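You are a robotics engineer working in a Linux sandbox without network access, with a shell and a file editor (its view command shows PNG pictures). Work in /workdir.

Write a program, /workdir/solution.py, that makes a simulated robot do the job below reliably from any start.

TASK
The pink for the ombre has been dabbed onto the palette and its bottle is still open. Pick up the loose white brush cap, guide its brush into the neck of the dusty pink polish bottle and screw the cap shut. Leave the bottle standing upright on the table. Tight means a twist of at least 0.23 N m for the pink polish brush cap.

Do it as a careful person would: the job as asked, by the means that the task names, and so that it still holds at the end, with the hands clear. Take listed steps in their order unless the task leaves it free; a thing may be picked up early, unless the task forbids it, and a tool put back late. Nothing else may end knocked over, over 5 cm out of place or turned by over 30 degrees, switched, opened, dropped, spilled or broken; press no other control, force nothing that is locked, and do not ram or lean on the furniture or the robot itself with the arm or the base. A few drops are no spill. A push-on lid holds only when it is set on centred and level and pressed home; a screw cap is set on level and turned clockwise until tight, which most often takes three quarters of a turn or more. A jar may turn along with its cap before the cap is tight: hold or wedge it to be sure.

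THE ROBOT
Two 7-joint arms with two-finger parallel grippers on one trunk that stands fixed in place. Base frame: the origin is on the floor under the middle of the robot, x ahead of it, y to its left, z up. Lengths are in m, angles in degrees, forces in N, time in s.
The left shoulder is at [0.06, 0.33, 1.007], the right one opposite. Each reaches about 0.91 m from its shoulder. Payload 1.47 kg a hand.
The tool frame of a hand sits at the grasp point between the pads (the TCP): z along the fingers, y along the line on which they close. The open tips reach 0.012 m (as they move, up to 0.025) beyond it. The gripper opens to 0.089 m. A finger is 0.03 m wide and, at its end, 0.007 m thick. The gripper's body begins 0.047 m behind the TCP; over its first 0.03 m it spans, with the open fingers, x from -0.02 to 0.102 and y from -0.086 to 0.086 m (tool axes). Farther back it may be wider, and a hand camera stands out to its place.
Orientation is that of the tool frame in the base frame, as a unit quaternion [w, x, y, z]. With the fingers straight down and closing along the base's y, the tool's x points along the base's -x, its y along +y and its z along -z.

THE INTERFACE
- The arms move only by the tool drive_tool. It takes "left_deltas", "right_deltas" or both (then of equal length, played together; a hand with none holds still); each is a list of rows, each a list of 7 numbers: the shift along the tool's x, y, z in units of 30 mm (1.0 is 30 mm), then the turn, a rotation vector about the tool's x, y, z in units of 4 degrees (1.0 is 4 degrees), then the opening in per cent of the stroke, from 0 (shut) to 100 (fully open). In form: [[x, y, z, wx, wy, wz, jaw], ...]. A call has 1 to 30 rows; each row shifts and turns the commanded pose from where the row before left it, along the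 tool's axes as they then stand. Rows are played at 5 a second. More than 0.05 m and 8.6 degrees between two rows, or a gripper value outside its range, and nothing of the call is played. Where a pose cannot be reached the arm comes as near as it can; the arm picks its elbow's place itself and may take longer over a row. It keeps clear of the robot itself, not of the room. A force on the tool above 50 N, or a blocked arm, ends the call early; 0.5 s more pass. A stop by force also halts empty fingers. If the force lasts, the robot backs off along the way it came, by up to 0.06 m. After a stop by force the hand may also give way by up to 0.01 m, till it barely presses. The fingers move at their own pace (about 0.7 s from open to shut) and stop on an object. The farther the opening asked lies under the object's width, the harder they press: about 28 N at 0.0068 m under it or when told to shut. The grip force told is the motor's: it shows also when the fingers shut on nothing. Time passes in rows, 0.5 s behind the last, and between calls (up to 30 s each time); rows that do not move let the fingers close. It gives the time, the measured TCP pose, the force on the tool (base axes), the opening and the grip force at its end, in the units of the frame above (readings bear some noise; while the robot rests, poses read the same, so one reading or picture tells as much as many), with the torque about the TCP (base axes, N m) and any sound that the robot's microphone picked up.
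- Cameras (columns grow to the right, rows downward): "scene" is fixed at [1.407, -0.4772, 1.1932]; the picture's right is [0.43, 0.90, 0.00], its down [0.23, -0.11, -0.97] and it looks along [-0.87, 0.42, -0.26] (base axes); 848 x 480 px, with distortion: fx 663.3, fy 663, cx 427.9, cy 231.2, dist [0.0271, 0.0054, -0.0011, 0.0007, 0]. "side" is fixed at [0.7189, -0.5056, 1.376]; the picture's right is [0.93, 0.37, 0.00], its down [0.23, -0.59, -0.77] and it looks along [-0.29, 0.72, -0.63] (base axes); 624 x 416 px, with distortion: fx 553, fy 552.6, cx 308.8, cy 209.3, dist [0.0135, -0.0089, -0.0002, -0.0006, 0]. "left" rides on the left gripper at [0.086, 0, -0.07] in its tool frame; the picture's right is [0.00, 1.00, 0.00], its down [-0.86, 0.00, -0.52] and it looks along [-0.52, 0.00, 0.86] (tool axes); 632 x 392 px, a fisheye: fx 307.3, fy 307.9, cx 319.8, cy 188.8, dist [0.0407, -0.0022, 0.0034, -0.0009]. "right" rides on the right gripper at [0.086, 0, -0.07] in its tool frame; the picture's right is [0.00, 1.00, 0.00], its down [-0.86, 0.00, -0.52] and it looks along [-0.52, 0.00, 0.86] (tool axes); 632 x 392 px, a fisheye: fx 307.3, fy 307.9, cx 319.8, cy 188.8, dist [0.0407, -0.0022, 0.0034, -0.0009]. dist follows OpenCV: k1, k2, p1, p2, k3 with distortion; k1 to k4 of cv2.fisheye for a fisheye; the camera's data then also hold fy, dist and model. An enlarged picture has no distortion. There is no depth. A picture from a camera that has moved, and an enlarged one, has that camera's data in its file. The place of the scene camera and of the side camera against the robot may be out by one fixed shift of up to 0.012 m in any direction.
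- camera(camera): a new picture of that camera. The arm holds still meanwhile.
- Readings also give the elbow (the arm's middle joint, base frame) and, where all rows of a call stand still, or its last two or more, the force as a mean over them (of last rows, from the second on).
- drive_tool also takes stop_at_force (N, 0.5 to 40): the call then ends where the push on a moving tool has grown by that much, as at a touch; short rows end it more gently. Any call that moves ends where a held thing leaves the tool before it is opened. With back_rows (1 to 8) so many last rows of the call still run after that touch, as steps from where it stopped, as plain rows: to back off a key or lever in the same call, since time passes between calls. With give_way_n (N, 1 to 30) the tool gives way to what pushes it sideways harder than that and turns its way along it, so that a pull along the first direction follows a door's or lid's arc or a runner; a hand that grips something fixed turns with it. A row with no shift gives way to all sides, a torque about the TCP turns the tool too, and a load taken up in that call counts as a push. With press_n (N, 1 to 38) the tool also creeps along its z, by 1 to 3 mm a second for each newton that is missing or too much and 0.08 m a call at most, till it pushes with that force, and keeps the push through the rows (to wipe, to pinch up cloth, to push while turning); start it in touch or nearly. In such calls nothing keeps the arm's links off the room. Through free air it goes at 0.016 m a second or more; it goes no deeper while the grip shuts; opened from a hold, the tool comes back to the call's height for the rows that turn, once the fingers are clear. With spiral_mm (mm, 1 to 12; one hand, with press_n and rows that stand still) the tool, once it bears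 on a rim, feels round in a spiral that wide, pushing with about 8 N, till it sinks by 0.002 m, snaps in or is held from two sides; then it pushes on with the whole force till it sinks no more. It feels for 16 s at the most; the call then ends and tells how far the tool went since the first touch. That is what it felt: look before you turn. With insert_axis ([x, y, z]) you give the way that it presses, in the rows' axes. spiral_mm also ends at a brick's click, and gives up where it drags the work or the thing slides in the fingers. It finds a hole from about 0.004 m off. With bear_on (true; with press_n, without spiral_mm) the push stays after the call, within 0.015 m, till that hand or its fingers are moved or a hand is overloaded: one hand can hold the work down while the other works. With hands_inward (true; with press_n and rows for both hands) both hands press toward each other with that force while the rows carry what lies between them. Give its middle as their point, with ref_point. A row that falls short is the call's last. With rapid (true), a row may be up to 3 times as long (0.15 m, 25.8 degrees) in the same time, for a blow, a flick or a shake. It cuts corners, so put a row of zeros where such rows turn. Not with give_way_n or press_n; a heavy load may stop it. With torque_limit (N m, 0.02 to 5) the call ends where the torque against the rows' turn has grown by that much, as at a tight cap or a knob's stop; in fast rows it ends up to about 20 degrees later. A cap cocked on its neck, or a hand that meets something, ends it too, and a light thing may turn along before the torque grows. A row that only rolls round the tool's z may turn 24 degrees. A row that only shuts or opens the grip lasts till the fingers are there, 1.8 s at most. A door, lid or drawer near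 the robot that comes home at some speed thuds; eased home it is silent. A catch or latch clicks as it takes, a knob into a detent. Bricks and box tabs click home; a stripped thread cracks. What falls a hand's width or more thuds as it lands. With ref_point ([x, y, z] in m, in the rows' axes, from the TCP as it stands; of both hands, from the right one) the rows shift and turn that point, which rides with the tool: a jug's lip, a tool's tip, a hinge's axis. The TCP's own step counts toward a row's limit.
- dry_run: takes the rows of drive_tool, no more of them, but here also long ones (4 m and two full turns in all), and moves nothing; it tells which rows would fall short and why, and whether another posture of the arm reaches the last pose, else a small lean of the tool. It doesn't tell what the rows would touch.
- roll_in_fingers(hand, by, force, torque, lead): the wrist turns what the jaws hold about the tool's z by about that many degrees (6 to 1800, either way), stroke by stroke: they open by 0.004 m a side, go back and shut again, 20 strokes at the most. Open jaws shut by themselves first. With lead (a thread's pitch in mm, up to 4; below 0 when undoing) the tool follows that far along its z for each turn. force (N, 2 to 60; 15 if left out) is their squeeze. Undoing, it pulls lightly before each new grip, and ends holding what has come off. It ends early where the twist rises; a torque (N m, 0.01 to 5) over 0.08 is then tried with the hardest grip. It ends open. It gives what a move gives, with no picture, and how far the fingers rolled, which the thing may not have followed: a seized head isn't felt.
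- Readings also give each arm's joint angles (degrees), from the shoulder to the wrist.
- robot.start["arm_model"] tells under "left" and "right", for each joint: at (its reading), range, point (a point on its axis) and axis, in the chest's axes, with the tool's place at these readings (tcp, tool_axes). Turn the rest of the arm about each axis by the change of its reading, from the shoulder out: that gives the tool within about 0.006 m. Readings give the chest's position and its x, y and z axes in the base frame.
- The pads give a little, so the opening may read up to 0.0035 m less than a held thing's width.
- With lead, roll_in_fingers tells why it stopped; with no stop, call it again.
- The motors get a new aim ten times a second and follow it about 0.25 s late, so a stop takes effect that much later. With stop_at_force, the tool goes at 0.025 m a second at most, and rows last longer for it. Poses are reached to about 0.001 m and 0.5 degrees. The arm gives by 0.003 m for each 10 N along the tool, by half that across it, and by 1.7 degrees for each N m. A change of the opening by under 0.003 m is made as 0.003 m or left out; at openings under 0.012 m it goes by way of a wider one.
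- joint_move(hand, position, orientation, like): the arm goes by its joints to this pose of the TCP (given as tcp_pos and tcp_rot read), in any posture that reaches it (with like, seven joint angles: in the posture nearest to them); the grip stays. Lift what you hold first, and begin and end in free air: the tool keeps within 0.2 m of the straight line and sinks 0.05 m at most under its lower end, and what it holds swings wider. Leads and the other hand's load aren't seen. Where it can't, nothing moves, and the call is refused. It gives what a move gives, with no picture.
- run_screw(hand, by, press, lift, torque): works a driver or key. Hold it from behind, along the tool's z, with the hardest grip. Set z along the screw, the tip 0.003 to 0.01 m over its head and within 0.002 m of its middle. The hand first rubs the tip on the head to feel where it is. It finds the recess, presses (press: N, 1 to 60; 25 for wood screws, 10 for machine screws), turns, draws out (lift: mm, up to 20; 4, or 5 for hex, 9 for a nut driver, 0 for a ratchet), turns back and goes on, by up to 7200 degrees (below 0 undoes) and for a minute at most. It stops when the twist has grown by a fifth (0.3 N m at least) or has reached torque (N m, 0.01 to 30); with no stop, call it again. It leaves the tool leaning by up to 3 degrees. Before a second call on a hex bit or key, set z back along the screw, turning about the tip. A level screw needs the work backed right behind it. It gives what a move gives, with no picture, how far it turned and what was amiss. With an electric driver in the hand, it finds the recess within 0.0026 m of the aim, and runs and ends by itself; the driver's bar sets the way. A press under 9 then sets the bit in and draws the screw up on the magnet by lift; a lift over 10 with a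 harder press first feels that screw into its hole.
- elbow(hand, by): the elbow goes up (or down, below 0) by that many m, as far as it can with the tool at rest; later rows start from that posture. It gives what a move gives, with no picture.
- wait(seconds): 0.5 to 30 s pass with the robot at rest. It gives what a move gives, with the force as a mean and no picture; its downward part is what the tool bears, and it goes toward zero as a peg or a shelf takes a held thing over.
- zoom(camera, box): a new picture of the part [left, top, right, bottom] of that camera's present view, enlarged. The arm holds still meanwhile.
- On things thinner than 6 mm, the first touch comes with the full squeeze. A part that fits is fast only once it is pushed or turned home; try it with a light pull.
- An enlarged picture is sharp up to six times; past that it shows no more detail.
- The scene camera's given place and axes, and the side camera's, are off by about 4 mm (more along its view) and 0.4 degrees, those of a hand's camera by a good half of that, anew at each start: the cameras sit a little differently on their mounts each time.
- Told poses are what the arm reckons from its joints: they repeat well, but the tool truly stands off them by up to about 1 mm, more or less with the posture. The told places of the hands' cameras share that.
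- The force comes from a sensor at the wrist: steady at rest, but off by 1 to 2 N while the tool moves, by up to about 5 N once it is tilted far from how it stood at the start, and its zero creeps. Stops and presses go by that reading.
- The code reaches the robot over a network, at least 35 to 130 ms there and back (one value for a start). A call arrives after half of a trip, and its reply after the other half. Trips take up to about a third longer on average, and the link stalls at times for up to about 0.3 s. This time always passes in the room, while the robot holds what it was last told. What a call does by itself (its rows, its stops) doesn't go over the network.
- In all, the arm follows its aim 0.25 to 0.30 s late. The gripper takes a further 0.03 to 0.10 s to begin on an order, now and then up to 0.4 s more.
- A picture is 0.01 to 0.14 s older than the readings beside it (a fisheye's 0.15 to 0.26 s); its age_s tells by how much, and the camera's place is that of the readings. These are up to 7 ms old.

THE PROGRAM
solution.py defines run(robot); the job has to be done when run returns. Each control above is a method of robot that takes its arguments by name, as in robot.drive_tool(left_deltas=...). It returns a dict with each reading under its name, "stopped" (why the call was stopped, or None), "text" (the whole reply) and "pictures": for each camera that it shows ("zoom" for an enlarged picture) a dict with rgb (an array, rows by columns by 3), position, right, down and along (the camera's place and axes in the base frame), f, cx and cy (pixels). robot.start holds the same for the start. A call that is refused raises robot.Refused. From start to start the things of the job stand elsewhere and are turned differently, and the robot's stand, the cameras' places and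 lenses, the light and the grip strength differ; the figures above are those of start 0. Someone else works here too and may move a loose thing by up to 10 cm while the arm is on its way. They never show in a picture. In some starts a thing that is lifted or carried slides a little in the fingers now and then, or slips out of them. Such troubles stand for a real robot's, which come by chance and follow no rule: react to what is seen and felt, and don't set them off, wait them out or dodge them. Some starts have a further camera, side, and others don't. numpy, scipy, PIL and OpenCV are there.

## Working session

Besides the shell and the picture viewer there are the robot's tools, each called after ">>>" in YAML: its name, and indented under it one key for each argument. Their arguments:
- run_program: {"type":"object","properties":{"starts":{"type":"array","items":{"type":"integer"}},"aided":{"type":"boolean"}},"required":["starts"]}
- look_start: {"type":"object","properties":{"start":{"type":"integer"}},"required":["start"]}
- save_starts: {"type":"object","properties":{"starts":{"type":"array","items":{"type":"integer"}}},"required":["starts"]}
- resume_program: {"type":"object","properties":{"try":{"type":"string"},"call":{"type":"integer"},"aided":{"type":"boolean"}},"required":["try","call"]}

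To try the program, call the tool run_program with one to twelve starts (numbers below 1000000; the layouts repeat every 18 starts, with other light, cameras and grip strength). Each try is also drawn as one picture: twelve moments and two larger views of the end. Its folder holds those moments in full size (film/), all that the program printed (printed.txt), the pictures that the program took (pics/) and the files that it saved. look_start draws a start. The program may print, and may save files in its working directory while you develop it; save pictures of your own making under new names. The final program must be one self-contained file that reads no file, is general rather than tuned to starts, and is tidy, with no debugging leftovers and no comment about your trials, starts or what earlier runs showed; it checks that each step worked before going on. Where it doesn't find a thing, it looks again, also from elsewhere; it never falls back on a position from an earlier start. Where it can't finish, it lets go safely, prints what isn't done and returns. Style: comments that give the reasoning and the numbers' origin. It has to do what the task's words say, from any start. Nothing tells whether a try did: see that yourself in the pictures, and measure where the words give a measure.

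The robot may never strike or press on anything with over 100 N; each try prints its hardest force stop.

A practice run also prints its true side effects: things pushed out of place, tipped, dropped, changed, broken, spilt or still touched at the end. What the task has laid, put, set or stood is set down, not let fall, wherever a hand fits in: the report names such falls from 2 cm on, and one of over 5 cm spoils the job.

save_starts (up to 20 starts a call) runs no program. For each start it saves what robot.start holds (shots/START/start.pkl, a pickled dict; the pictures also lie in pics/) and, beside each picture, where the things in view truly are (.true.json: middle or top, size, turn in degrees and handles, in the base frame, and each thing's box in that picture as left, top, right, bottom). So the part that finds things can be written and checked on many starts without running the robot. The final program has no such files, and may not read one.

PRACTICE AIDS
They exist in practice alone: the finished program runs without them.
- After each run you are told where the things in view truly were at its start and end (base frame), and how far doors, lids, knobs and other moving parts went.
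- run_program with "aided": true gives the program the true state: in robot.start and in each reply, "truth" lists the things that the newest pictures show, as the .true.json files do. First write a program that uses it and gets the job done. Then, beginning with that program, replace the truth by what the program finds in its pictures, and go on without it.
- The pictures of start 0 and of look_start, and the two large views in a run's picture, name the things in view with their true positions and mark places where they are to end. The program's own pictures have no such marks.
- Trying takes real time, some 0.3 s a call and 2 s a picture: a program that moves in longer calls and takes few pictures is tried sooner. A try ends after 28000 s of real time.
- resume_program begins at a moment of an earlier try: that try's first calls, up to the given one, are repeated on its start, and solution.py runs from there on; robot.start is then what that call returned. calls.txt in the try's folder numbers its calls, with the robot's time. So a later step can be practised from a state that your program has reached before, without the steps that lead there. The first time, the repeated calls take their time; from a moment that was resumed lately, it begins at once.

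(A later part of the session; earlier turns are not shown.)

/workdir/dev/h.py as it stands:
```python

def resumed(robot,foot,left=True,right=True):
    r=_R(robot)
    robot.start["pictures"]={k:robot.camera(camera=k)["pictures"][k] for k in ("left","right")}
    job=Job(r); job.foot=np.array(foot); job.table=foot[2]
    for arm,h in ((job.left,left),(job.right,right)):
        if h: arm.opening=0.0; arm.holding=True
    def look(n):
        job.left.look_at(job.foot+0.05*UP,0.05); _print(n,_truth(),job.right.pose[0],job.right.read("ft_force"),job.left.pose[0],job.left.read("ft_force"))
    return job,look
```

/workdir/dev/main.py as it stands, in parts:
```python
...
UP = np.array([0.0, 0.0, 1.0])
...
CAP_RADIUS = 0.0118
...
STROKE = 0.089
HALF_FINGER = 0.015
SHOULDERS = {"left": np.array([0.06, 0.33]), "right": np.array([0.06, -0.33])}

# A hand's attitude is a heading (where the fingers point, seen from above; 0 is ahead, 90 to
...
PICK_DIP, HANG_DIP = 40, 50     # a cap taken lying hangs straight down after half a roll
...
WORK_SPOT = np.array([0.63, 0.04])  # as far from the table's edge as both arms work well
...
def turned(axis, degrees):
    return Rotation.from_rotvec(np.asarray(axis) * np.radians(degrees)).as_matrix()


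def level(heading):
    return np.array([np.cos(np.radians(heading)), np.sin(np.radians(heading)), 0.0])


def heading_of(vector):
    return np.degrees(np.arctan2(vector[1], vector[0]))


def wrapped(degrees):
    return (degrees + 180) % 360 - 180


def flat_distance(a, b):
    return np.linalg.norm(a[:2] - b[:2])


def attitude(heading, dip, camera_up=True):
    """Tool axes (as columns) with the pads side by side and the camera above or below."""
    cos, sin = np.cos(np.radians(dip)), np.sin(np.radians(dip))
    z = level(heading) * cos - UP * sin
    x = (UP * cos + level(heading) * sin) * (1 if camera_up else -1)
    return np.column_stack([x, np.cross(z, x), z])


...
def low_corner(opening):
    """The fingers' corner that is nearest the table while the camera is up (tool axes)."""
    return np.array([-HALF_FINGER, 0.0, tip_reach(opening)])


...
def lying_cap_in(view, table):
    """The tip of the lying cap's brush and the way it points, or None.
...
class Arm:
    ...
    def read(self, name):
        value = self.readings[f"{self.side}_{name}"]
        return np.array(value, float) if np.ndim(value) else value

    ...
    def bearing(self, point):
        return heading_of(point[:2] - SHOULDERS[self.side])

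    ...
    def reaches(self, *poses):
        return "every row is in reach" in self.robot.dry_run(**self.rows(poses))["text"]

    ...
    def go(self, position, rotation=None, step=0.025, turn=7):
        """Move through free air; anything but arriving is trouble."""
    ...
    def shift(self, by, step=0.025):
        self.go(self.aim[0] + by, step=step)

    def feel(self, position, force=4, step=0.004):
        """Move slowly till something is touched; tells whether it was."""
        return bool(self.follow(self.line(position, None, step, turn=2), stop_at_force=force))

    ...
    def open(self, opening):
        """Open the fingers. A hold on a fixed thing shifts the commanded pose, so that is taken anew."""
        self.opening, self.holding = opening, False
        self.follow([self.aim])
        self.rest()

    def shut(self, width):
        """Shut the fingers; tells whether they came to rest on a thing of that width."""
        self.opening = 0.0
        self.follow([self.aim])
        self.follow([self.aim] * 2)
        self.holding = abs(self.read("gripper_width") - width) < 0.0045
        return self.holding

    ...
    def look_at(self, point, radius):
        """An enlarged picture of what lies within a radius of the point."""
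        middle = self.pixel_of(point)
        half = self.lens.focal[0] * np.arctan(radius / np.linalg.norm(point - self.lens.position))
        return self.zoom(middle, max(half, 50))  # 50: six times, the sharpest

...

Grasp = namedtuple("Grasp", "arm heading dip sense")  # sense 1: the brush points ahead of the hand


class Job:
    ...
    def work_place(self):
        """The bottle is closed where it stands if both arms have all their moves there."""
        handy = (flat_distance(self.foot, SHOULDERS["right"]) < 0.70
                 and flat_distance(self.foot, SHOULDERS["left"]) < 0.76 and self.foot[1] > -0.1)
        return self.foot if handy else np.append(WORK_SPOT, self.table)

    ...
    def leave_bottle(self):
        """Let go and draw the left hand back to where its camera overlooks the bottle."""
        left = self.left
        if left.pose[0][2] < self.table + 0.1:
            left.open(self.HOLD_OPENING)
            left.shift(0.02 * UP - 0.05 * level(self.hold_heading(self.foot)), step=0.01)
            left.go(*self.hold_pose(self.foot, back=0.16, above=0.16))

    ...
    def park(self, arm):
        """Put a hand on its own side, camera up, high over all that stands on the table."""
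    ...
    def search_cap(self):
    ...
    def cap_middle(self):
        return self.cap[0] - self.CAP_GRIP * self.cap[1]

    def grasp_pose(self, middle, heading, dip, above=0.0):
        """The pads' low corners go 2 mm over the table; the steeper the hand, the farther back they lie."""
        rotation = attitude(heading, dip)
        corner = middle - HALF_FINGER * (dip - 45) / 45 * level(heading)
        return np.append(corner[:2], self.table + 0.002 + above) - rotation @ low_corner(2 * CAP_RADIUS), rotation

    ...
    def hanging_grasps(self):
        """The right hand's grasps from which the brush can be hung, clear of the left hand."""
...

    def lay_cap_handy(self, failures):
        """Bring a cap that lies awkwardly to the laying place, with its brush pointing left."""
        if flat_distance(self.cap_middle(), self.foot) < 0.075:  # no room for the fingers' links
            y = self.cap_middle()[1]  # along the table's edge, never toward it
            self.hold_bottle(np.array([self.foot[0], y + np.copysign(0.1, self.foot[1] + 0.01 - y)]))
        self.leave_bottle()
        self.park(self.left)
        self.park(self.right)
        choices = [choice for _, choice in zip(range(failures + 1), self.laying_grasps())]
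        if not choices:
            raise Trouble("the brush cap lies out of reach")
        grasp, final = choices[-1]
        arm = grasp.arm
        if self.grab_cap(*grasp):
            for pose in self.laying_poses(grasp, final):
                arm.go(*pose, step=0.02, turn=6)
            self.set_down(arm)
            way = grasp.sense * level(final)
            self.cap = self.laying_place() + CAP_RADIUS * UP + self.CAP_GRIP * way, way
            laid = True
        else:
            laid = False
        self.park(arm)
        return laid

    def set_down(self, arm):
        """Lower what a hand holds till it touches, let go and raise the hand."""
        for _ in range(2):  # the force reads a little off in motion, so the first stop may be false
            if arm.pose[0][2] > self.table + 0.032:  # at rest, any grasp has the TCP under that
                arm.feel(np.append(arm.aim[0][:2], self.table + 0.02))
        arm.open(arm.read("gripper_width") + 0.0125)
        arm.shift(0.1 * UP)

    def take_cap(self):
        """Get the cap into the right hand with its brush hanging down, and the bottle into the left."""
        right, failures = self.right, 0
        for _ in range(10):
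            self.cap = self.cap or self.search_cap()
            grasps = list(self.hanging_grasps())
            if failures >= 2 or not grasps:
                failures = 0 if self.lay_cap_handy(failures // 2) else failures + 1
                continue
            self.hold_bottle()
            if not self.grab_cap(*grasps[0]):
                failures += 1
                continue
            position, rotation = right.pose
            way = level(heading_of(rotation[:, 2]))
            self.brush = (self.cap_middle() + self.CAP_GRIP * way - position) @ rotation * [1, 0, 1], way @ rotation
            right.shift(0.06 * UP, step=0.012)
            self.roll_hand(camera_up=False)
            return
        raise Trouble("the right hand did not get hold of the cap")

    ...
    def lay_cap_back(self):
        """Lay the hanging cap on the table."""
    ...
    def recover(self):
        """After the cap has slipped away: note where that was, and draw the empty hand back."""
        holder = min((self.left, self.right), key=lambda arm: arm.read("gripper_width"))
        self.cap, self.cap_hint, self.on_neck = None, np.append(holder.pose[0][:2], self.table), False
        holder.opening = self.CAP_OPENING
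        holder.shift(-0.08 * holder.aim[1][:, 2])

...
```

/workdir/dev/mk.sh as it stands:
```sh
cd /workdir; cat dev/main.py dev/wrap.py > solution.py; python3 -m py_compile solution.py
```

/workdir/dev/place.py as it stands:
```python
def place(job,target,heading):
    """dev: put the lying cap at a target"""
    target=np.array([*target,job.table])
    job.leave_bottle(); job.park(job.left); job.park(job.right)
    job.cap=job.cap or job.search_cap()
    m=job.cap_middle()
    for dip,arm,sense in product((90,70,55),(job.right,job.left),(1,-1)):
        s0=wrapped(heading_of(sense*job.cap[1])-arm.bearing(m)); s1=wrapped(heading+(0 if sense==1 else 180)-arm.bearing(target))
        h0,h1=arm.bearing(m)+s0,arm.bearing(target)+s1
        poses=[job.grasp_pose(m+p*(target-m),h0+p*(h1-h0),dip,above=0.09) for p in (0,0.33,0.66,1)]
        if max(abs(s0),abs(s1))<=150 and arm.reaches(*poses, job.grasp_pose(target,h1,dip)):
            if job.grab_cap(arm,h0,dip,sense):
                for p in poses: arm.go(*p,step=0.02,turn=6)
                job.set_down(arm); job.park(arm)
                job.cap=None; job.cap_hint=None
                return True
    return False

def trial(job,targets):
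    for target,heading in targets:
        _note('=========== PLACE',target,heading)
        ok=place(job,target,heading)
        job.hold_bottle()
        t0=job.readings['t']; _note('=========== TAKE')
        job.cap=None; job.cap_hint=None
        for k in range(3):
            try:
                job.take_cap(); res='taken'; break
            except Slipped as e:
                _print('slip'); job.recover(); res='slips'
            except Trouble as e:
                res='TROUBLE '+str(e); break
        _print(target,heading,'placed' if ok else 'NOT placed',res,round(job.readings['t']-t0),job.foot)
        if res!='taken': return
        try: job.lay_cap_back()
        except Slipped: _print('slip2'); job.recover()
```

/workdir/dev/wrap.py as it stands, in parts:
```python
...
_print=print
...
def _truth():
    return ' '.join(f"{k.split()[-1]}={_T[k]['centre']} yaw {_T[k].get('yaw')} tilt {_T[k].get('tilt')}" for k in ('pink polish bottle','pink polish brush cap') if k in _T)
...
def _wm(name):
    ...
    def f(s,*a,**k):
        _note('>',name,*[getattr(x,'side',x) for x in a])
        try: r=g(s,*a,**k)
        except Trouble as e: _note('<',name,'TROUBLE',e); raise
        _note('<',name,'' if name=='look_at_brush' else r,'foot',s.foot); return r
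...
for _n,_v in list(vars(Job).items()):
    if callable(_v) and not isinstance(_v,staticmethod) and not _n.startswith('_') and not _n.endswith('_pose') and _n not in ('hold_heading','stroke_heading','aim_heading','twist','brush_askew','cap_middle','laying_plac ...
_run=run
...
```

>>> resume_program:
  try: "021_start29"
  call: 36
  aided: true

```text
start 29: the program crashed; ended at 89 s after 24 calls; force stops 0; side effects: pink polish is still touched; picture: runs/028_start29/film.png
truly, at the start (base frame, m): pink polish bottle middle [0.695, 0.155, 0.787], turned 135.0 degrees; dotting tool middle [0.723, 0.39, 0.764], turned 179.0 degrees; red nail tip middle [0.775, 0.244, 0.79], turned -170.0 degrees; liner brush middle [0.74, 0.395, 0.764], turned -178.0 degrees; tip stand middle [0.78, 0.245, 0.775], turned -170.0 degrees; bare nail tip middle [0.845, 0.25, 0.79], turned 175.0 degrees; tip stand middle [0.85, 0.25, 0.775], turned 175.0 degrees
truly, at the end (base frame, m): pink polish bottle middle [0.629, 0.043, 0.788], turned 122.0 degrees; pink polish brush cap middle [0.66, -0.056, 0.772], turned 109.0 degrees; ombre sponge middle [0.77, -0.175, 0.768]; acrylic palette middle [0.8, -0.046, 0.764], turned -82.0 degrees; red nail tip middle [0.775, 0.244, 0.79], turned -170.0 degrees; tip stand middle [0.78, 0.245, 0.775], turned -170.0 degrees; bare nail tip middle [0.845, 0.25, 0.79], turned 175.0 degrees; tip stand middle [0.85, 0.25, 0.775], turned 175.0 degrees; top gel brush cap middle [0.925, -0.155, 0.803], turned -82.0 degrees; top gel bottle middle [0.925, -0.155, 0.787], turned -82.0 degrees; bare nail tip middle [0.962, 0.051, 0.801], turned -177.0 degrees; bare nail tip middle [0.962, 0.085, 0.801], turned -179.0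 degrees; bare nail tip middle [0.962, 0.017, 0.801], turned 175.0 degrees; tip stand middle [0.968, 0.051, 0.785], turned -177.0 degrees; tip stand middle [0.968, 0.085, 0.785], turned -179.0 degrees; tip stand middle [0.968, 0.017, 0.785], turned 175.0 degrees
skew True bottle=[0.629, 0.043, 0.788] yaw 122.0 tilt 0 cap=[0.631, -0.081, 0.772] yaw 110.0 tilt 91 [ 0.6161 -0.1119  0.7894] [ 0.4 -0.4  2.7] [0.6225 0.0524 0.7868] [ 0.8 -0.1 -0.1]
Traceback (most recent call last):
  File "solution.py", line 1227, in run
    job.roll_hand(camera_up=False)
    ~~~~~~~~~~~~~^^^^^^^^^^^^^^^^^
  File "solution.py", line 1161, in f
    try: r=g(s,*a,**k)
           ~^^^^^^^^^^
  File "solution.py", line 853, in roll_hand
    self.right.go(place, attitude(90, PICK_DIP if camera_up else HANG_DIP, camera_up))
    ~~~~~~~~~~~~~^^^^^^^^^^^^^^^^^^^^^^^^^^^^^^^^^^^^^^^^^^^^^^^^^^^^^^^^^^^^^^^^^^^^^
  File "solution.py", line 462, in go
    stopped = self.follow(self.line(position, rotation, step, turn))
  File "solution.py", line 446, in follow
    raise Slipped(f"the {self.side} hand lost what it held")
<run_path>.Slipped: the right hand lost what it held
```

```bash
cd /workdir; d=$(ls -d runs/028*); grep -nE "^(=====|> (grab|lay|carry|set_down|recover)|< (grab|lay_cap_h|search|take_cap))|TROUBLE|left the tool" $d/dev.log | cut -c1-170
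```

```text
1:> lay_cap_back
8:> set_down right
21:< search_cap (array([ 0.6189, -0.0488,  0.7717]), array([-0.009,  1.   , -0.   ])) foot [0.6293 0.0423 0.7599]
22:> grab_cap right 65.51648184842983 40 1
33:< grab_cap True foot [0.6293 0.0423 0.7599]
38:  #22 t=88.9 right n=13 p=[0.6193, -0.108, 0.8598] F=[0.2, -0.1, -0.4] w=0.0 g=22.8 q=[ 48  39 -48 101  77  72  33] stopped in row 10 (right hand): the held thing left
39:< roll_hand TROUBLE the right hand lost what it held
```

```bash
cd /workdir; for d in runs/0{10,11,12,13,14,15,18,19,20,21}_*; do [ -f $d/dev.log ] || continue; echo -n "$(basename $d) "; awk '/< grab_cap True/{exit} {print}' $d/dev.log | grep -oE "cap=\[[^]]*\] yaw [-0-9.]*" | uniq | tr '\n' ' '; awk '/< straddle True/{exit} {print}' $d/dev.log | grep -oE "bottle=\[[^]]*\]" | uniq | tr '\n' ' '; echo; done | cut -c1-220
```

```text
010_start17 cap=[0.71, -0.215, 0.772] yaw 90.0 bottle=[0.555, 0.033, 0.787] 
011_start0 cap=[0.71, -0.165, 0.772] yaw 90.0 cap=[0.563, 0.075, 0.862] yaw 55.0 cap=[0.561, 0.083, 0.872] yaw 119.0 bottle=[0.561, 0.102, 0.787] 
011_start10 cap=[0.66, -0.215, 0.772] yaw 90.0 cap=[0.485, -0.039, 0.859] yaw 52.0 cap=[0.485, -0.032, 0.871] yaw 116.0 cap=[0.485, -0.033, 0.871] yaw 116.0 cap=[0.479, -0.02, 0.803] yaw 40.0 cap=[0.479, -0.019, 0.803] y
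011_start13 cap=[0.71, -0.115, 0.772] yaw 90.0 cap=[0.589, 0.057, 0.861] yaw 52.0 cap=[0.587, 0.064, 0.869] yaw 116.0 bottle=[0.78, 0.192, 0.787] 
011_start2 cap=[0.66, -0.215, 0.772] yaw 90.0 bottle=[0.809, 0.013, 0.787] 
015_start0 cap=[0.71, -0.165, 0.772] yaw 90.0 bottle=[0.561, 0.102, 0.787] 
015_start13 cap=[0.71, -0.115, 0.772] yaw 90.0 bottle=[0.78, 0.192, 0.787] 
015_start17 cap=[0.71, -0.215, 0.772] yaw 90.0 bottle=[0.555, 0.033, 0.787] 
015_start2 cap=[0.66, -0.215, 0.772] yaw 90.0 bottle=[0.809, 0.013, 0.787] 
018_start0 cap=[0.71, -0.165, 0.772] yaw 90.0 bottle=[0.561, 0.102, 0.787] 
018_start1 cap=[0.71, -0.165, 0.772] yaw 90.0 bottle=[0.674, 0.062, 0.787] 
018_start3 cap=[0.71, -0.115, 0.772] yaw 90.0 bottle=[0.695, 0.074, 0.787] 
018_start4 cap=[0.76, -0.165, 0.772] yaw 90.0 bottle=[0.586, 0.058, 0.787] 
018_start5 cap=[0.71, -0.115, 0.772] yaw 90.0 bottle=[0.543, 0.081, 0.787] 
018_start6 cap=[0.71, -0.115, 0.772] yaw 90.0 bottle=[0.77, 0.193, 0.787] 
019_start1 cap=[0.63, 0.038, 0.806] yaw 83.0 cap=[0.63, 0.039, 0.806] yaw 82.0 cap=[0.63, 0.038, 0.803] yaw 12.0 cap=[0.628, 0.039, 0.803] yaw -20.0 cap=[0.628, 0.04, 0.803] yaw -28.0 cap=[0.627, 0.037, 0.803] yaw -29.0 
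020_start11 cap=[0.71, -0.165, 0.772] yaw 90.0 bottle=[0.695, 0.155, 0.787] 
020_start12 cap=[0.71, -0.165, 0.772] yaw 90.0 bottle=[0.697, 0.242, 0.787] 
020_start14 cap=[0.76, -0.115, 0.772] yaw 90.0 bottle=[0.669, 0.042, 0.787] 
020_start15 cap=[0.71, -0.165, 0.772] yaw 90.0 bottle=[0.527, -0.02, 0.787] 
020_start16 cap=[0.76, -0.165, 0.772] yaw 90.0 bottle=[0.612, -0.051, 0.787] 
020_start17 cap=[0.71, -0.215, 0.772] yaw 90.0 bottle=[0.555, 0.033, 0.787] 
020_start2 cap=[0.66, -0.215, 0.772] yaw 90.0 bottle=[0.809, 0.013, 0.787] 
020_start7 cap=[0.76, -0.165, 0.772] yaw 90.0 bottle=[0.687, 0.221, 0.787] 
020_start8 cap=[0.71, -0.165, 0.772] yaw 90.0 bottle=[0.569, -0.006, 0.787] 
020_start9 cap=[0.66, -0.165, 0.772] yaw 90.0 bottle=[0.535, -0.07, 0.787] 
021_start20 cap=[0.66, -0.215, 0.772] yaw 90.0 bottle=[0.809, 0.013, 0.787] 
021_start25 cap=[0.76, -0.165, 0.772] yaw 90.0 bottle=[0.687, 0.221, 0.787] 
021_start29 cap=[0.71, -0.165, 0.772] yaw 90.0 bottle=[0.695, 0.155, 0.787] 
021_start30 cap=[0.71, -0.165, 0.772] yaw 90.0 bottle=[0.697, 0.242, 0.787] 
021_start32 cap=[0.76, -0.115, 0.772] yaw 90.0 bottle=[0.669, 0.042, 0.787] 
021_start38 cap=[0.66, -0.215, 0.772] yaw 90.0 bottle=[0.809, 0.013, 0.787] 
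021_start41 cap=[0.71, -0.115, 0.772] yaw 90.0 bottle=[0.543, 0.081, 0.787] 
021_start46 cap=[0.66, -0.215, 0.772] yaw 90.0 bottle=[0.479, -0.019, 0.787] 
021_start49 cap=[0.71, -0.115, 0.772] yaw 90.0 bottle=[0.78, 0.192, 0.787] 
021_start55 cap=[0.71, -0.165, 0.772] yaw 90.0 bottle=[0.674, 0.062, 0.787] 
```

```bash
cd /workdir; python3 - <<'E'
p='dev/main.py'; s=open(p).read()
def rep(a,b):
    global s
    assert s.count(a)==1,(s.count(a),a)
    s=s.replace(a,b)
rep('''Grasp = namedtuple("Grasp", "arm heading dip sense")  # sense 1: the brush points ahead of the hand
''','''# How the lying cap is taken. Sense 1: its brush points ahead of the hand. Lean: a turn about its axis.
Grasp = namedtuple("Grasp", "arm heading dip lean sense")
''')
a=s.index('    def grasp_pose(self, middle, heading, dip, above=0.0):')
b=s.index('    def lay_cap_handy(self, failures):')
s=s[:a]+'''    def grasp_pose(self, middle, heading, dip, lean=0.0, above=0.0):
        """The pads' low corners go 2 mm over the table; the steeper the hand, the farther back they lie."""
        tilt = turned(level(heading), lean)
        rotation = tilt @ attitude(heading, dip)
        depth = CAP_RADIUS - 0.002 - (self.CAP_OPENING / 2 + FINGER_THICKNESS) * abs(np.sin(np.radians(lean)))
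        corner = (np.append(middle[:2], self.table + CAP_RADIUS + above) - depth * tilt @ UP
                  - HALF_FINGER * (dip - 45) / 45 * level(heading))
        return corner - rotation @ low_corner(2 * CAP_RADIUS), rotation

    def grab_cap(self, grasp):
        """Take the lying cap, looking twice on the way down. Tells whether the hand holds it."""
        arm = grasp.arm

        def pose(above):
            return self.grasp_pose(self.cap_middle(), heading_of(grasp.sense * self.cap[1]),
                                   grasp.dip, grasp.lean, above)

        arm.opening = self.CAP_OPENING
        for above, radius, allowed in ((0.09, 0.08, 0.03), (0.04, 0.045, 0.008)):
            arm.go(*pose(above))
            (tip, way), self.cap_hint = self.cap, self.cap_middle()
            self.cap = lying_cap_in(arm.look_at(tip - 0.03 * way, radius), self.table)
            if self.cap is None or np.linalg.norm(self.cap[0] - tip) > allowed or self.cap[1] @ way < 0.95:
                arm.shift((0.1 - above) * UP)
                return False
        arm.go(*pose(0.03))
        arm.feel(pose(0)[0])
        if np.linalg.norm(arm.pose[0] - pose(0)[0]) < 0.005 and arm.shut(2 * CAP_RADIUS):
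            return True
        arm.open(self.CAP_OPENING)
        arm.shift(0.1 * UP)
        return False

    def hanging_grasp(self):
        """The right hand's grasp from which the brush can be hung, clear of the left hand, or None."""
        middle, heading = self.cap_middle(), heading_of(self.cap[1])
        if (50 < heading < 125 and middle[1] < self.work_place()[1] - 0.055 and flat_distance(middle, self.foot) > 0.09
                and self.right.reaches(*(self.grasp_pose(middle, heading, PICK_DIP, above=h) for h in (0.09, 0)))):
            return Grasp(self.right, heading, PICK_DIP, 0, 1)
        return None

    def laying_place(self):
        """A place to the bottle's right, at which the cap is easily taken."""
        return np.array([WORK_SPOT[0] - 0.01, min(self.foot[1], self.work_place()[1]) - 0.15, self.table])

    def laying_poses(self, grasp, final):
        """From over the cap, turning in two halves to the final heading, to over the laying place."""
        start, end = self.cap_middle(), self.laying_place()
        return [self.grasp_pose(start + part * (end - start), grasp.heading + part * (final - grasp.heading),
                                grasp.dip, (1 - part) * grasp.lean, above=0.07) for part in (0, 0.5, 1)]

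    def laying_grasps(self):
        """Grasps of either hand that bring the cap to the laying place, each with its final heading.

        Best are those from straight above that can also turn the brush to the left. Failing
        that the cap is only brought nearer, and turned in the next round. A lean of 14 degrees
        gives 5 cm more reach and still has the pads 4 mm past the cap's middle.
        """
        middle = self.cap_middle()
        for lean, turning, dip, arm, sense in product((0, 14, -14), (True, False), (90, 70, 55),
                                                      (self.right, self.left), (1, -1)):
            slant = wrapped(heading_of(sense * self.cap[1]) - arm.bearing(middle))
            grasp = Grasp(arm, arm.bearing(middle) + slant, dip, lean, sense)
            final = 90 * sense if turning else grasp.heading
            if abs(slant) <= 100 and arm.reaches(self.grasp_pose(middle, grasp.heading, dip, lean),
                                                 *self.laying_poses(grasp, final)):
                yield grasp, final

'''+s[b:]
rep('''        arm = grasp.arm
        if self.grab_cap(*grasp):
            for pose in self.laying_poses(grasp, final):
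                arm.go(*pose, step=0.02, turn=6)
            self.set_down(arm)
            way = grasp.sense * level(final)
            self.cap = self.laying_place() + CAP_RADIUS * UP + self.CAP_GRIP * way, way
            laid = True
        else:
            laid = False
        self.park(arm)
        return laid
''','''        taken = self.grab_cap(grasp)
        if taken:
            for pose in self.laying_poses(grasp, final):
                grasp.arm.go(*pose, step=0.02, turn=6)
            self.set_down(grasp.arm)
            way = grasp.sense * level(final)
            self.cap = self.laying_place() + CAP_RADIUS * UP + self.CAP_GRIP * way, way
        self.park(grasp.arm)
        return taken
''')
rep('''        """Bring a cap that lies awkwardly to the laying place, with its brush pointing left."""
''','''        """Bring an awkwardly lying cap to the laying place, brush to the left. Tells whether it was moved."""
''')
rep('''            grasps = list(self.hanging_grasps())
            if failures >= 2 or not grasps:
''','''            grasp = self.hanging_grasp()
            if failures >= 2 or grasp is None:
''')
rep("if not self.grab_cap(*grasps[0]):","if not self.grab_cap(grasp):")
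rep("HALF_FINGER = 0.015\n","HALF_FINGER = 0.015\nFINGER_THICKNESS = 0.007\n")
open(p,'w').write(s)
s=open('dev/wrap.py').read()
s=s.replace("'hanging_grasps',","").replace("*[getattr(x,'side',x) for x in a]","*[(x.arm.side,*x[1:]) if isinstance(x,Grasp) else getattr(x,'side',x) for x in a]")
open('dev/wrap.py','w').write(s)
s=open('dev/place.py').read()
s=s.replace("job.grab_cap(arm,h0,dip,sense)","job.grab_cap(Grasp(arm,h0,dip,0,sense))")
open('dev/place.py','w').write(s)
E
cat > dev/t2.py <<'E'

def run(robot):
    job,look=resumed(robot,[0.6293,0.0423,0.7599])
    job.lay_cap_back()
    job.leave_bottle(); job.park(job.left); job.park(job.right)
    # reach map
    for y in (-0.3,-0.2,-0.1,0.0,0.1):
        row=[]
        for x in (0.78,0.80,0.82,0.84,0.86):
            job.cap=np.array([x,y+job.CAP_GRIP,0.772]),level(90)
            g=job.hanging_grasp(); c=next(job.laying_grasps(),None)
            row.append('H' if g else '-' if c is None else f"{c[0].arm.side[0]}{c[0].dip}/{c[0].lean}/{c[0].sense}")
        _print(y,row)
    job.cap=job.search_cap()
    g=Grasp(job.right,90,55,-14,1)
    job.laying_grasps=lambda: iter([(g,90)])
    _print(job.lay_cap_handy(0)); job.cap=job.search_cap(); _print(job.cap,_truth())
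    g=Grasp(job.right,90,55,14,1)
    _print(job.lay_cap_handy(0)); job.cap=job.search_cap(); _print(job.cap,_truth())
    del job.laying_grasps
    trial(job,[((0.68,0.02),150),((0.50,-0.10),-100),((0.52,0.2),200),((0.72,-0.27),-30)])
    job.leave_bottle()
E
cat dev/main.py dev/wrap.py dev/h.py dev/place.py dev/t2.py > solution.py
```

```text
(no output)
```

>>> resume_program:
  try: "021_start29"
  call: 36
  aided: true

```text
start 29: the program crashed; ended at 53 s after 3 calls; force stops 0; side effects: pink polish is still touched; picture: runs/029_start29/film.png
truly, at the start (base frame, m): pink polish bottle middle [0.695, 0.155, 0.787], turned 135.0 degrees; dotting tool middle [0.723, 0.39, 0.764], turned 179.0 degrees; red nail tip middle [0.775, 0.244, 0.79], turned -170.0 degrees; liner brush middle [0.74, 0.395, 0.764], turned -178.0 degrees; tip stand middle [0.78, 0.245, 0.775], turned -170.0 degrees; bare nail tip middle [0.845, 0.25, 0.79], turned 175.0 degrees; tip stand middle [0.85, 0.25, 0.775], turned 175.0 degrees
truly, at the end (base frame, m): pink polish bottle middle [0.629, 0.043, 0.788], turned 122.0 degrees; pink polish brush cap middle [0.708, -0.026, 0.772], turned 115.0 degrees; ombre sponge middle [0.77, -0.175, 0.768]; acrylic palette middle [0.8, -0.046, 0.764], turned -82.0 degrees; red nail tip middle [0.775, 0.244, 0.79], turned -170.0 degrees; tip stand middle [0.78, 0.245, 0.775], turned -170.0 degrees; bare nail tip middle [0.845, 0.25, 0.79], turned 175.0 degrees; tip stand middle [0.85, 0.25, 0.775], turned 175.0 degrees; top gel brush cap middle [0.925, -0.155, 0.803], turned -82.0 degrees; top gel bottle middle [0.925, -0.155, 0.787], turned -82.0 degrees; bare nail tip middle [0.962, 0.051, 0.801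], turned -177.0 degrees; bare nail tip middle [0.962, 0.085, 0.801], turned -179.0 degrees; bare nail tip middle [0.962, 0.017, 0.801], turned 175.0 degrees; tip stand middle [0.968, 0.051, 0.785], turned -177.0 degrees; tip stand middle [0.968, 0.085, 0.785], turned -179.0 degrees; tip stand middle [0.968, 0.017, 0.785], turned 175.0 degrees
Traceback (most recent call last):
  File "solution.py", line 1222, in run
    job.lay_cap_back()
    ~~~~~~~~~~~~~~~~^^
  File "solution.py", line 1164, in f
    try: r=g(s,*a,**k)
           ~^^^^^^^^^^
  File "solution.py", line 861, in lay_cap_back
    right.go(np.append(self.laying_place()[:2], right.aim[0][2]), attitude(90, HANG_DIP, camera_up=False))
    ~~~~~~~~^^^^^^^^^^^^^^^^^^^^^^^^^^^^^^^^^^^^^^^^^^^^^^^^^^^^^^^^^^^^^^^^^^^^^^^^^^^^^^^^^^^^^^^^^^^^^^
  File "solution.py", line 463, in go
    stopped = self.follow(self.line(position, rotation, step, turn))
  File "solution.py", line 447, in follow
    raise Slipped(f"the {self.side} hand lost what it held")
<run_path>.Slipped: the right hand lost what it held
```

```bash
cd /workdir; d=$(ls -d runs/029*); grep -nE "^(=====|> (grab|lay|carry|set_down|recover)|< (grab|lay_cap_h|search|take_cap))|TROUBLE|left the tool" $d/dev.log | cut -c1-170
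```

```text
1:> lay_cap_back
3:< lay_cap_back TROUBLE the right hand lost what it held
```

```bash
cd /workdir; python3 - <<'E'
p='dev/main.py'; s=open(p).read()
a='''        """A place to the bottle's right, at which the cap is easily taken."""
        return np.array([WORK_SPOT[0] - 0.01,'''
assert a in s
s=s.replace(a,'''        """A place to the bottle's right, at which the cap is easily taken and far from the table's edge."""
        return np.array([WORK_SPOT[0] + 0.015,''')
open(p,'w').write(s)
s=open('dev/t2.py').read()
s=s.replace("    job.lay_cap_back()\n","    try: job.lay_cap_back()\n    except Slipped: job.recover()\n")
open('dev/t2.py','w').write(s)
E
cat dev/main.py dev/wrap.py dev/h.py dev/place.py dev/t2.py > solution.py
```

```text
(no output)
```

>>> resume_program:
  try: "021_start29"
  call: 36
  aided: true

```text
start 29: the program crashed; ended at 246 s after 751 calls; force stops 0; side effects: none; picture: runs/030_start29/film.png
truly, at the start (base frame, m): pink polish bottle middle [0.695, 0.155, 0.787], turned 135.0 degrees; dotting tool middle [0.723, 0.39, 0.764], turned 179.0 degrees; red nail tip middle [0.775, 0.244, 0.79], turned -170.0 degrees; liner brush middle [0.74, 0.395, 0.764], turned -178.0 degrees; tip stand middle [0.78, 0.245, 0.775], turned -170.0 degrees; bare nail tip middle [0.845, 0.25, 0.79], turned 175.0 degrees; tip stand middle [0.85, 0.25, 0.775], turned 175.0 degrees
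truly, at the end (base frame, m): pink polish bottle middle [0.628, 0.09, 0.787], turned 126.0 degrees; pink polish brush cap middle [0.62, -0.109, 0.773], turned 111.0 degrees; ombre sponge middle [0.77, -0.175, 0.768]; acrylic palette middle [0.8, -0.046, 0.764], turned -82.0 degrees; dotting tool middle [0.723, 0.39, 0.764], turned 179.0 degrees; liner brush middle [0.74, 0.395, 0.764], turned -178.0 degrees; top gel brush cap middle [0.925, -0.155, 0.803], turned -82.0 degrees; red nail tip middle [0.775, 0.244, 0.79], turned -170.0 degrees; top gel bottle middle [0.925, -0.155, 0.787], turned -82.0 degrees; tip stand middle [0.78, 0.245, 0.775], turned -170.0 degrees; base gel brush cap middle [0.975, -0.085, 0.803], turned -102.0 degrees; base gel bottle middle [0.975, -0.085, 0.787], turned -102.0 degrees; filter drawer middle [0.858, -0.37, 0.802], slid to -0.0 (shut 0.0, open 0.132); bare nail tip middle [0.845, 0.25, 0.79], turned 175.0 degrees; bare nail tip middle [0.962, 0.017, 0.801], turned 175.0 degrees; pump dish middle [0.985, -0.205, 0.856], slid to -0.0 (shut 0.0, open 0.006)
truly, parts that move: filter drawer slides from 0 (shut) to 132 (open) mm: -0 at the start, -0 to -0 on the way, -0 at the end; pump dish slides from 0 (shut) to 6 (open) mm: -0 at the start, -0 to -0 on the way, -0 at the end; long timer button slides from 0 (shut) to 3 (open) mm: -0 at the start, -0 to -0 on the way, -0 at the end; collector fan turns from 0 (shut) to 360 (open) degrees: 0 at the start, 0 to 0 on the way, 0 at the end
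-0.3 ['r90/0/1', 'r90/14/-1', 'r90/14/-1', 'r90/14/-1', '-']
-0.2 ['H', 'r90/14/-1', 'r90/14/-1', 'r70/-14/1', '-']
-0.1 ['H', 'r70/-14/1', 'r70/-14/1', '-', '-']
0.0 ['l70/14/-1', 'l70/14/-1', '-', '-', '-']
0.1 ['l55/0/-1', 'l70/14/-1', 'l70/14/-1', '-', '-']
True
(array([ 0.6384, -0.0537,  0.7719]), array([-0.001,  1.   , -0.   ])) bottle=[0.628, 0.09, 0.787] yaw 126.0 tilt 0 cap=[0.639, -0.087, 0.772] yaw -179.0 tilt 91
True
(array([ 0.6483, -0.0544,  0.7719]), array([0.0257, 0.9997, 0.    ])) bottle=[0.628, 0.09, 0.787] yaw 126.0 tilt 0 cap=[0.649, -0.089, 0.772] yaw -180.0 tilt 91
Traceback (most recent call last):
  File "solution.py", line 1240, in run
    trial(job,[((0.68,0.02),150),((0.50,-0.10),-100),((0.52,0.2),200),((0.72,-0.27),-30)])
    ~~~~~^^^^^^^^^^^^^^^^^^^^^^^^^^^^^^^^^^^^^^^^^^^^^^^^^^^^^^^^^^^^^^^^^^^^^^^^^^^^^^^^^
  File "solution.py", line 1204, in trial
    ok=place(job,target,heading)
  File "solution.py", line 1195, in place
    for p in poses: arm.go(*p,step=0.02,turn=6)
                    ~~~~~~^^^^^^^^^^^^^^^^^^^^^
  File "solution.py", line 463, in go
    stopped = self.follow(self.line(position, rotation, step, turn))
  File "solution.py", line 447, in follow
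    raise Slipped(f"the {self.side} hand lost what it held")
<run_path>.Slipped: the right hand lost what it held
```

```bash
cd /workdir; d=$(ls -d runs/030*); grep -nE "^(=====|> (grab|lay|carry|set_down|recover)|< (grab|lay_cap_h|search|take_cap))|TROUBLE|left the tool" $d/dev.log | cut -c1-170
```

```text
1:> lay_cap_back
4:  #2 t=54.8 right n=13 p=[0.6453, -0.1075, 0.8594] F=[0.2, 0.2, -0.1] w=0.0 g=22.6 q=[ 45  45 -50  94  79  77  34] stopped in row 4 (right hand): the held thing left th
5:< roll_hand TROUBLE the right hand lost what it held
6:< lay_cap_back TROUBLE the right hand lost what it held
7:> recover
745:< search_cap (array([ 0.6171, -0.0625,  0.7717]), array([ 0.4114, -0.9115, -0.    ])) foot [0.6293 0.0423 0.7599]
746:> lay_cap_handy 0
774:> carry_bottle [0.6293 0.0881]
802:> grab_cap ('right', 90, 55, -14, 1)
813:< grab_cap True foot [0.6296 0.0886 0.7601]
817:> set_down right
827:< lay_cap_handy True foot [0.6296 0.0886 0.7601]
834:< search_cap (array([ 0.6384, -0.0537,  0.7719]), array([-0.001,  1.   , -0.   ])) foot [0.6296 0.0886 0.7601]
835:> lay_cap_handy 0
844:> grab_cap ('right', 90, 55, 14, 1)
855:< grab_cap True foot [0.6296 0.0886 0.7601]
859:> set_down right
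869:< lay_cap_handy True foot [0.6296 0.0886 0.7601]
876:< search_cap (array([ 0.6483, -0.0544,  0.7719]), array([0.0257, 0.9997, 0.    ])) foot [0.6296 0.0886 0.7601]
877:=========== PLACE (0.68, 0.02) 150
887:> grab_cap ('right', np.float64(88.52957515672931), 90, 0, 1)
898:< grab_cap True foot [0.6296 0.0886 0.7601]
900:  #100 t=245.6 right n=4 p=[0.6462, -0.1071, 0.8757] F=[-0.2, 0.0, 0.1] w=0.0 g=22.3 q=[ 59  51 -58  80  44  73 -92] stopped in row 1 (right hand): the held thing lef
```

```bash
cd /workdir; grep -n -B3 "< take_cap None" runs/021_start55/dev.log | cut -c1-160; sed -n 33,39p runs/021_start55/calls.txt
```

```text
74-  #33 t=48.5 right n=13 p=[0.6204, -0.1086, 0.8607] F=[-3.0, -0.1, -0.6] w=0.0236 g=27.6 q=[ 154  -37 -138  105   31   43  -15]
75-  #34 t=51.9 right n=13 p=[0.6206, -0.1092, 0.8602] F=[-2.5, 0.7, -0.1] w=0.0236 g=27.2 q=[ 155  -36 -138  104   25   42   81]
76-< roll_hand None foot [0.6325 0.0415 0.7605]
77:< take_cap None foot [0.6325 0.0415 0.7605]
33 43.7 s drive_tool
34 45.3 s drive_tool
35 48.5 s drive_tool
36 51.9 s drive_tool
37 51.9 s zoom
38 54.3 s drive_tool
39 54.3 s zoom
```

```bash
cd /workdir; cat > dev/t2.py <<'E'

def run(robot):
    job,look=resumed(robot,[0.6325,0.0415,0.7605])
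    try: job.lay_cap_back()
    except Slipped: job.recover()
    trial(job,[((0.68,0.02),150),((0.50,-0.10),-100),((0.52,0.2),200),((0.72,-0.27),-30),((0.60,0.08),-60)])
    job.leave_bottle()
E
cat dev/main.py dev/wrap.py dev/h.py dev/place.py dev/t2.py > solution.py
```

```text
(no output)
```

>>> resume_program:
  try: "021_start55"
  call: 36
  aided: true

```text
start 55: the program crashed; ended at 179 s after 99 calls; force stops 0; side effects: none; picture: runs/031_start55/film.png
truly, at the start (base frame, m): pink polish bottle middle [0.674, 0.062, 0.787], turned 91.0 degrees; red nail tip middle [0.775, 0.244, 0.79], turned -170.0 degrees; dotting tool middle [0.723, 0.39, 0.764], turned 179.0 degrees; tip stand middle [0.78, 0.245, 0.775], turned -170.0 degrees; liner brush middle [0.74, 0.395, 0.764], turned -178.0 degrees; bare nail tip middle [0.845, 0.25, 0.79], turned 175.0 degrees; tip stand middle [0.85, 0.25, 0.775], turned 175.0 degrees; pink polish brush cap middle [0.71, -0.165, 0.772], turned 90.0 degrees; long timer button middle [0.94, 0.36, 0.865], slid to -0.0 (shut 0.0, open 0.003); ombre sponge middle [0.77, -0.175, 0.768]; gel pot lid middle [0.95, 0.24, 0.785], turned -80.0 degrees; medium timer button middle [0.94, 0.448, 0.865], slid to -0.0 (shut 0.0, open 0.003); sweater gel pot middle [0.95, 0.24, 0.774], turned -80.0 degrees; short timer button middle [0.94, 0.475, 0.865], slid to -0.0 (shut 0.0, open 0.003); acrylic palette middle [0.8, -0.046, 0.764], turned -82.0 degrees; ombre nail tip middle [0.963, 0.152, 0.801], turned -176.0 degrees
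truly, at the end (base frame, m): pink polish bottle middle [0.631, 0.044, 0.787], turned 90.0 degrees; pink polish brush cap middle [0.673, 0.065, 0.772], turned 157.0 degrees; acrylic palette middle [0.8, -0.046, 0.764], turned -82.0 degrees; red nail tip middle [0.775, 0.244, 0.79], turned -170.0 degrees; tip stand middle [0.78, 0.245, 0.775], turned -170.0 degrees; ombre sponge middle [0.77, -0.175, 0.768]; bare nail tip middle [0.845, 0.25, 0.79], turned 175.0 degrees; tip stand middle [0.85, 0.25, 0.775], turned 175.0 degrees; bare nail tip middle [0.962, 0.051, 0.801], turned -177.0 degrees; bare nail tip middle [0.962, 0.085, 0.801], turned -179.0 degrees; bare nail tip middle [0.962, 0.017, 0.801], turned 175.0 degrees; purple gel nail tip middle [0.769, -0.524, 0.79], turned 170.0 degrees; filter drawer middle [0.858, -0.37, 0.802], slid to -0.0 (shut 0.0, open 0.132); bare nail tip middle [0.962, 0.119, 0.801], turned 178.0 degrees; tip stand middle [0.968, 0.051, 0.785], turned -177.0 degrees; tip stand middle [0.968, 0.085, 0.785], turned -179.0 degrees
truly, parts that move: long timer button slides from 0 (shut) to 3 (open) mm: -0 at the start, -0 to -0 on the way, -0 at the end; medium timer button slides from 0 (shut) to 3 (open) mm: -0 at the start, -0 to -0 on the way, -0 at the end; short timer button slides from 0 (shut) to 3 (open) mm: -0 at the start, -0 to -0 on the way, -0 at the end; filter drawer slides from 0 (shut) to 132 (open) mm: -0 at the start, -0 to -0 on the way, -0 at the end; pump dish slides from 0 (shut) to 6 (open) mm: -0 at the start, -0 to -0 on the way, -0 at the end
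Traceback (most recent call last):
  File "solution.py", line 1224, in run
    trial(job,[((0.68,0.02),150),((0.50,-0.10),-100),((0.52,0.2),200),((0.72,-0.27),-30),((0.60,0.08),-60)])
    ~~~~~^^^^^^^^^^^^^^^^^^^^^^^^^^^^^^^^^^^^^^^^^^^^^^^^^^^^^^^^^^^^^^^^^^^^^^^^^^^^^^^^^^^^^^^^^^^^^^^^^^^
  File "solution.py", line 1205, in trial
    job.hold_bottle()
    ~~~~~~~~~~~~~~~^^
  File "solution.py", line 1164, in f
    try: r=g(s,*a,**k)
           ~^^^^^^^^^^
  File "solution.py", line 672, in hold_bottle
    self.take_bottle()
    ~~~~~~~~~~~~~~~~^^
  File "solution.py", line 1164, in f
    try: r=g(s,*a,**k)
           ~^^^^^^^^^^
  File "solution.py", line 629, in take_bottle
    raise Trouble("the left hand did not get hold of the bottle")
<run_path>.Trouble: the left hand did not get hold of the bottle
```

```bash
cd /workdir; d=$(ls -d runs/031*); grep -nE "^(=====|> (grab|lay|carry|recover)|< (grab|lay_cap_h|search|take_cap))|TROUBLE|left the tool" $d/dev.log | cut -c1-150
```

```text
1:> lay_cap_back
15:=========== PLACE (0.68, 0.02) 150
34:< search_cap (array([ 0.6446, -0.053 ,  0.7723]), array([0.0044, 1.    , 0.    ])) foot [0.6325 0.0415 0.7605]
41:> grab_cap ('left', np.float64(-90.2517814944859), 70, 0, -1)
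52:< grab_cap True foot [0.6325 0.0415 0.7605]
176:< take_bottle TROUBLE the left hand did not get hold of the bottle
177:< hold_bottle TROUBLE the left hand did not get hold of the bottle
```

```bash
cd /workdir; d=$(ls -d runs/031*); sed -n 52,110p $d/dev.log | cut -c1-230; ls $d/pics | grep png | tail -22 | head -8
```

```text
< grab_cap True foot [0.6325 0.0415 0.7605]
  #25 t=94.2 left n=5 p=[0.6441, -0.1048, 0.8821] F=[0.0, -1.2, -0.6] w=0.0232 g=28.2 q=[ 46  54 -27  58  43  66 -75]
  #26 t=95.6 left n=4 p=[0.655, -0.0632, 0.8812] F=[-0.2, -1.3, 0.5] w=0.0232 g=28.1 q=[ 52  48 -34  74  46  56 -63]
  #27 t=97.2 left n=4 p=[0.6665, -0.0203, 0.8817] F=[0.0, -1.0, 0.6] w=0.0232 g=27.6 q=[ 56  44 -39  83  46  49 -48]
  #28 t=98.6 left n=4 p=[0.6771, 0.0219, 0.8811] F=[0.3, -0.6, 0.9] w=0.0232 g=27.6 q=[ 62  45 -47  88  47  45 -30]
> set_down left
  #29 t=101.9 left n=26 p=[0.6781, 0.0223, 0.8349] F=[-0.1, -0.7, 1.6] w=0.0232 g=27.6 q=[ 59  48 -43  89  50  40 -32] stopped in row 14 (left hand): the force on the tool changed by as much as was asked; the commanded pose now li
  #30 t=103.0 left n=14 p=[0.6783, 0.0223, 0.8349] F=[0.1, -0.6, 1.6] w=0.0232 g=28.2 q=[ 59  48 -43  89  49  40 -32] stopped in row 3 (left hand): the force on the tool changed by as much as was asked; the commanded pose now lies
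  #31 t=104.0 left n=1 p=[0.6783, 0.0222, 0.8349] F=[0.1, -1.0, 0.9] w=0.0357 g=0.0 q=[ 59  48 -43  89  49  40 -32]
  #32 t=104.8 left n=1 p=[0.6783, 0.0222, 0.8349] F=[0.1, -1.0, 0.9] w=0.0357 g=0.0 q=[ 59  48 -43  89  49  40 -32]
  #33 t=106.4 left n=4 p=[0.6778, 0.022, 0.9352] F=[-0.1, -0.7, 1.2] w=0.0357 g=0.0 q=[ 62  41 -50  85  42  51 -27]
< set_down None foot [0.6325 0.0415 0.7605]
> park left
  #34 t=109.6 left n=13 p=[0.5594, 0.3194, 0.9702] F=[0.3, -1.9, 1.3] w=0.0357 g=0.2 q=[  39   -1  -55  128   61   57 -114]
< park None foot [0.6325 0.0415 0.7605]
> hold_bottle
> take_bottle
> park right
  #35 t=110.4 right n=1 p=[0.5592, -0.3194, 0.9702] F=[-3.3, 0.1, -0.3] w=0.0357 g=0.1 q=[ 96 -69 -87 108 -21  69 -77]
< park None foot [0.6325 0.0415 0.7605]
  #36 t=112.8 left n=9 p=[0.5761, 0.1269, 0.9174] F=[-0.1, -2.2, 1.5] w=0.0597 g=0.1 q=[  54   11  -46  133  110   50 -135]
> see_bottle 0.13
  #37 zoom left bottle=[0.631, 0.044, 0.787] yaw 90.0 tilt 0 cap=[0.672, 0.066, 0.772] yaw 155.0 tilt 91
< see_bottle [0.6348 0.0431 0.7605] foot [0.6325 0.0415 0.7605]
  #38 t=114.3 left n=4 p=[0.6173, 0.0701, 0.8515] F=[0.3, -2.2, 1.4] w=0.0597 g=0.1 q=[  52   30  -39  122  124   56 -138]
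> see_bottle 0.045
  #39 zoom left bottle=[0.631, 0.044, 0.787] yaw 90.0 tilt 0 cap=[0.672, 0.066, 0.772] yaw 155.0 tilt 91
< see_bottle [0.6338 0.0439 0.7605] foot [0.6348 0.0431 0.7605]
> straddle [0.6338 0.0439 0.7605]
  #40 t=115.2 left n=1 p=[0.6264, 0.054, 0.8472] F=[0.2, -2.2, 1.3] w=0.0597 g=0.1 q=[  52   33  -38  119  126   55 -137]
  #41 t=118.5 left n=22 p=[0.6271, 0.0546, 0.8036] F=[-0.7, -2.3, 2.5] w=0.0597 g=0.1 q=[  50   40  -36  118  130   59 -140] stopped in row 14 (left hand): the force on the tool changed by as much as was asked; the commanded pose 
< straddle False foot [0.6348 0.0431 0.7605]
  #42 t=119.7 left n=3 p=[0.6264, 0.055, 0.8735] F=[-0.5, -2.5, 1.5] w=0.0597 g=0.1 q=[  53   29  -39  120  122   52 -134]
  #43 t=121.2 left n=4 p=[0.5774, 0.1285, 0.9164] F=[0.2, -2.3, 1.4] w=0.0597 g=0.0 q=[  52   11  -45  133  110   51 -136]
> see_bottle 0.13
  #44 zoom left bottle=[0.631, 0.044, 0.787] yaw 90.0 tilt 0 cap=[0.672, 0.066, 0.772] yaw 155.0 tilt 91
< see_bottle [0.6358 0.0422 0.7605] foot [0.6348 0.0431 0.7605]
  #45 t=122.8 left n=4 p=[0.6173, 0.0694, 0.8514] F=[0.2, -2.0, 1.4] w=0.0597 g=0.2 q=[  52   31  -40  122  124   56 -137]
> see_bottle 0.045
  #46 zoom left bottle=[0.631, 0.044, 0.787] yaw 90.0 tilt 0 cap=[0.672, 0.066, 0.772] yaw 155.0 tilt 91
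< see_bottle [0.6339 0.0433 0.7605] foot [0.6358 0.0422 0.7605]
> straddle [0.6339 0.0433 0.7605]
  #47 t=123.6 left n=1 p=[0.6267, 0.0537, 0.8473] F=[0.3, -2.4, 1.5] w=0.0597 g=0.0 q=[  52   33  -38  119  126   55 -136]
  #48 t=127.0 left n=22 p=[0.6269, 0.0532, 0.8037] F=[-0.9, -2.3, 2.9] w=0.0593 g=0.2 q=[  50   40  -36  118  130   59 -140] stopped in row 14 (left hand): the force on the tool changed by as much as was asked; the commanded pose 
< straddle False foot [0.6358 0.0422 0.7605]
  #49 t=128.2 left n=3 p=[0.626, 0.054, 0.8729] F=[-0.1, -2.4, 1.8] w=0.0597 g=0.1 q=[  52   29  -38  120  123   52 -134]
  #50 t=129.7 left n=4 p=[0.5791, 0.1275, 0.9171] F=[-0.2, -2.4, 1.3] w=0.0597 g=0.1 q=[  52   11  -44  133  110   50 -136]
> see_bottle 0.13
  #51 zoom left bottle=[0.631, 0.044, 0.787] yaw 90.0 tilt 0 cap=[0.673, 0.065, 0.772] yaw 156.0 tilt 91
< see_bottle [0.6359 0.0426 0.7605] foot [0.6358 0.0422 0.7605]
  #52 t=131.2 left n=4 p=[0.6177, 0.0695, 0.8507] F=[0.0, -2.0, 1.5] w=0.0597 g=0.1 q=[  52   31  -39  122  124   56 -138]
> see_bottle 0.045
  #53 zoom left bottle=[0.631, 0.044, 0.787] yaw 90.0 tilt 0 cap=[0.673, 0.065, 0.772] yaw 156.0 tilt 91
< see_bottle [0.6347 0.0444 0.7605] foot [0.6359 0.0426 0.7605]
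> straddle [0.6347 0.0444 0.7605]
  #54 t=132.1 left n=1 p=[0.6279, 0.0545, 0.847] F=[0.2, -2.4, 1.3] w=0.0597 g=0.2 q=[  52   33  -38  119  126   55 -136]
  #55 t=135.4 left n=22 p=[0.6278, 0.0543, 0.8042] F=[-0.5, -2.2, 2.5] w=0.0597 g=0.1 q=[  49   40  -35  118  130   59 -140] stopped in row 14 (left hand): the force on the tool changed by as much as was asked; the commanded pose 
< straddle False foot [0.6359 0.0426 0.7605]
  #56 t=136.6 left n=3 p=[0.6272, 0.0546, 0.8739] F=[0.0, -2.3, 1.5] w=0.0597 g=0.1 q=[  52   29  -38  119  122   52 -134]
046_left.png
047_right.png
067_zoom.png
076_zoom.png
078_zoom.png
099_zoom.png
101_zoom.png
107_zoom.png
```

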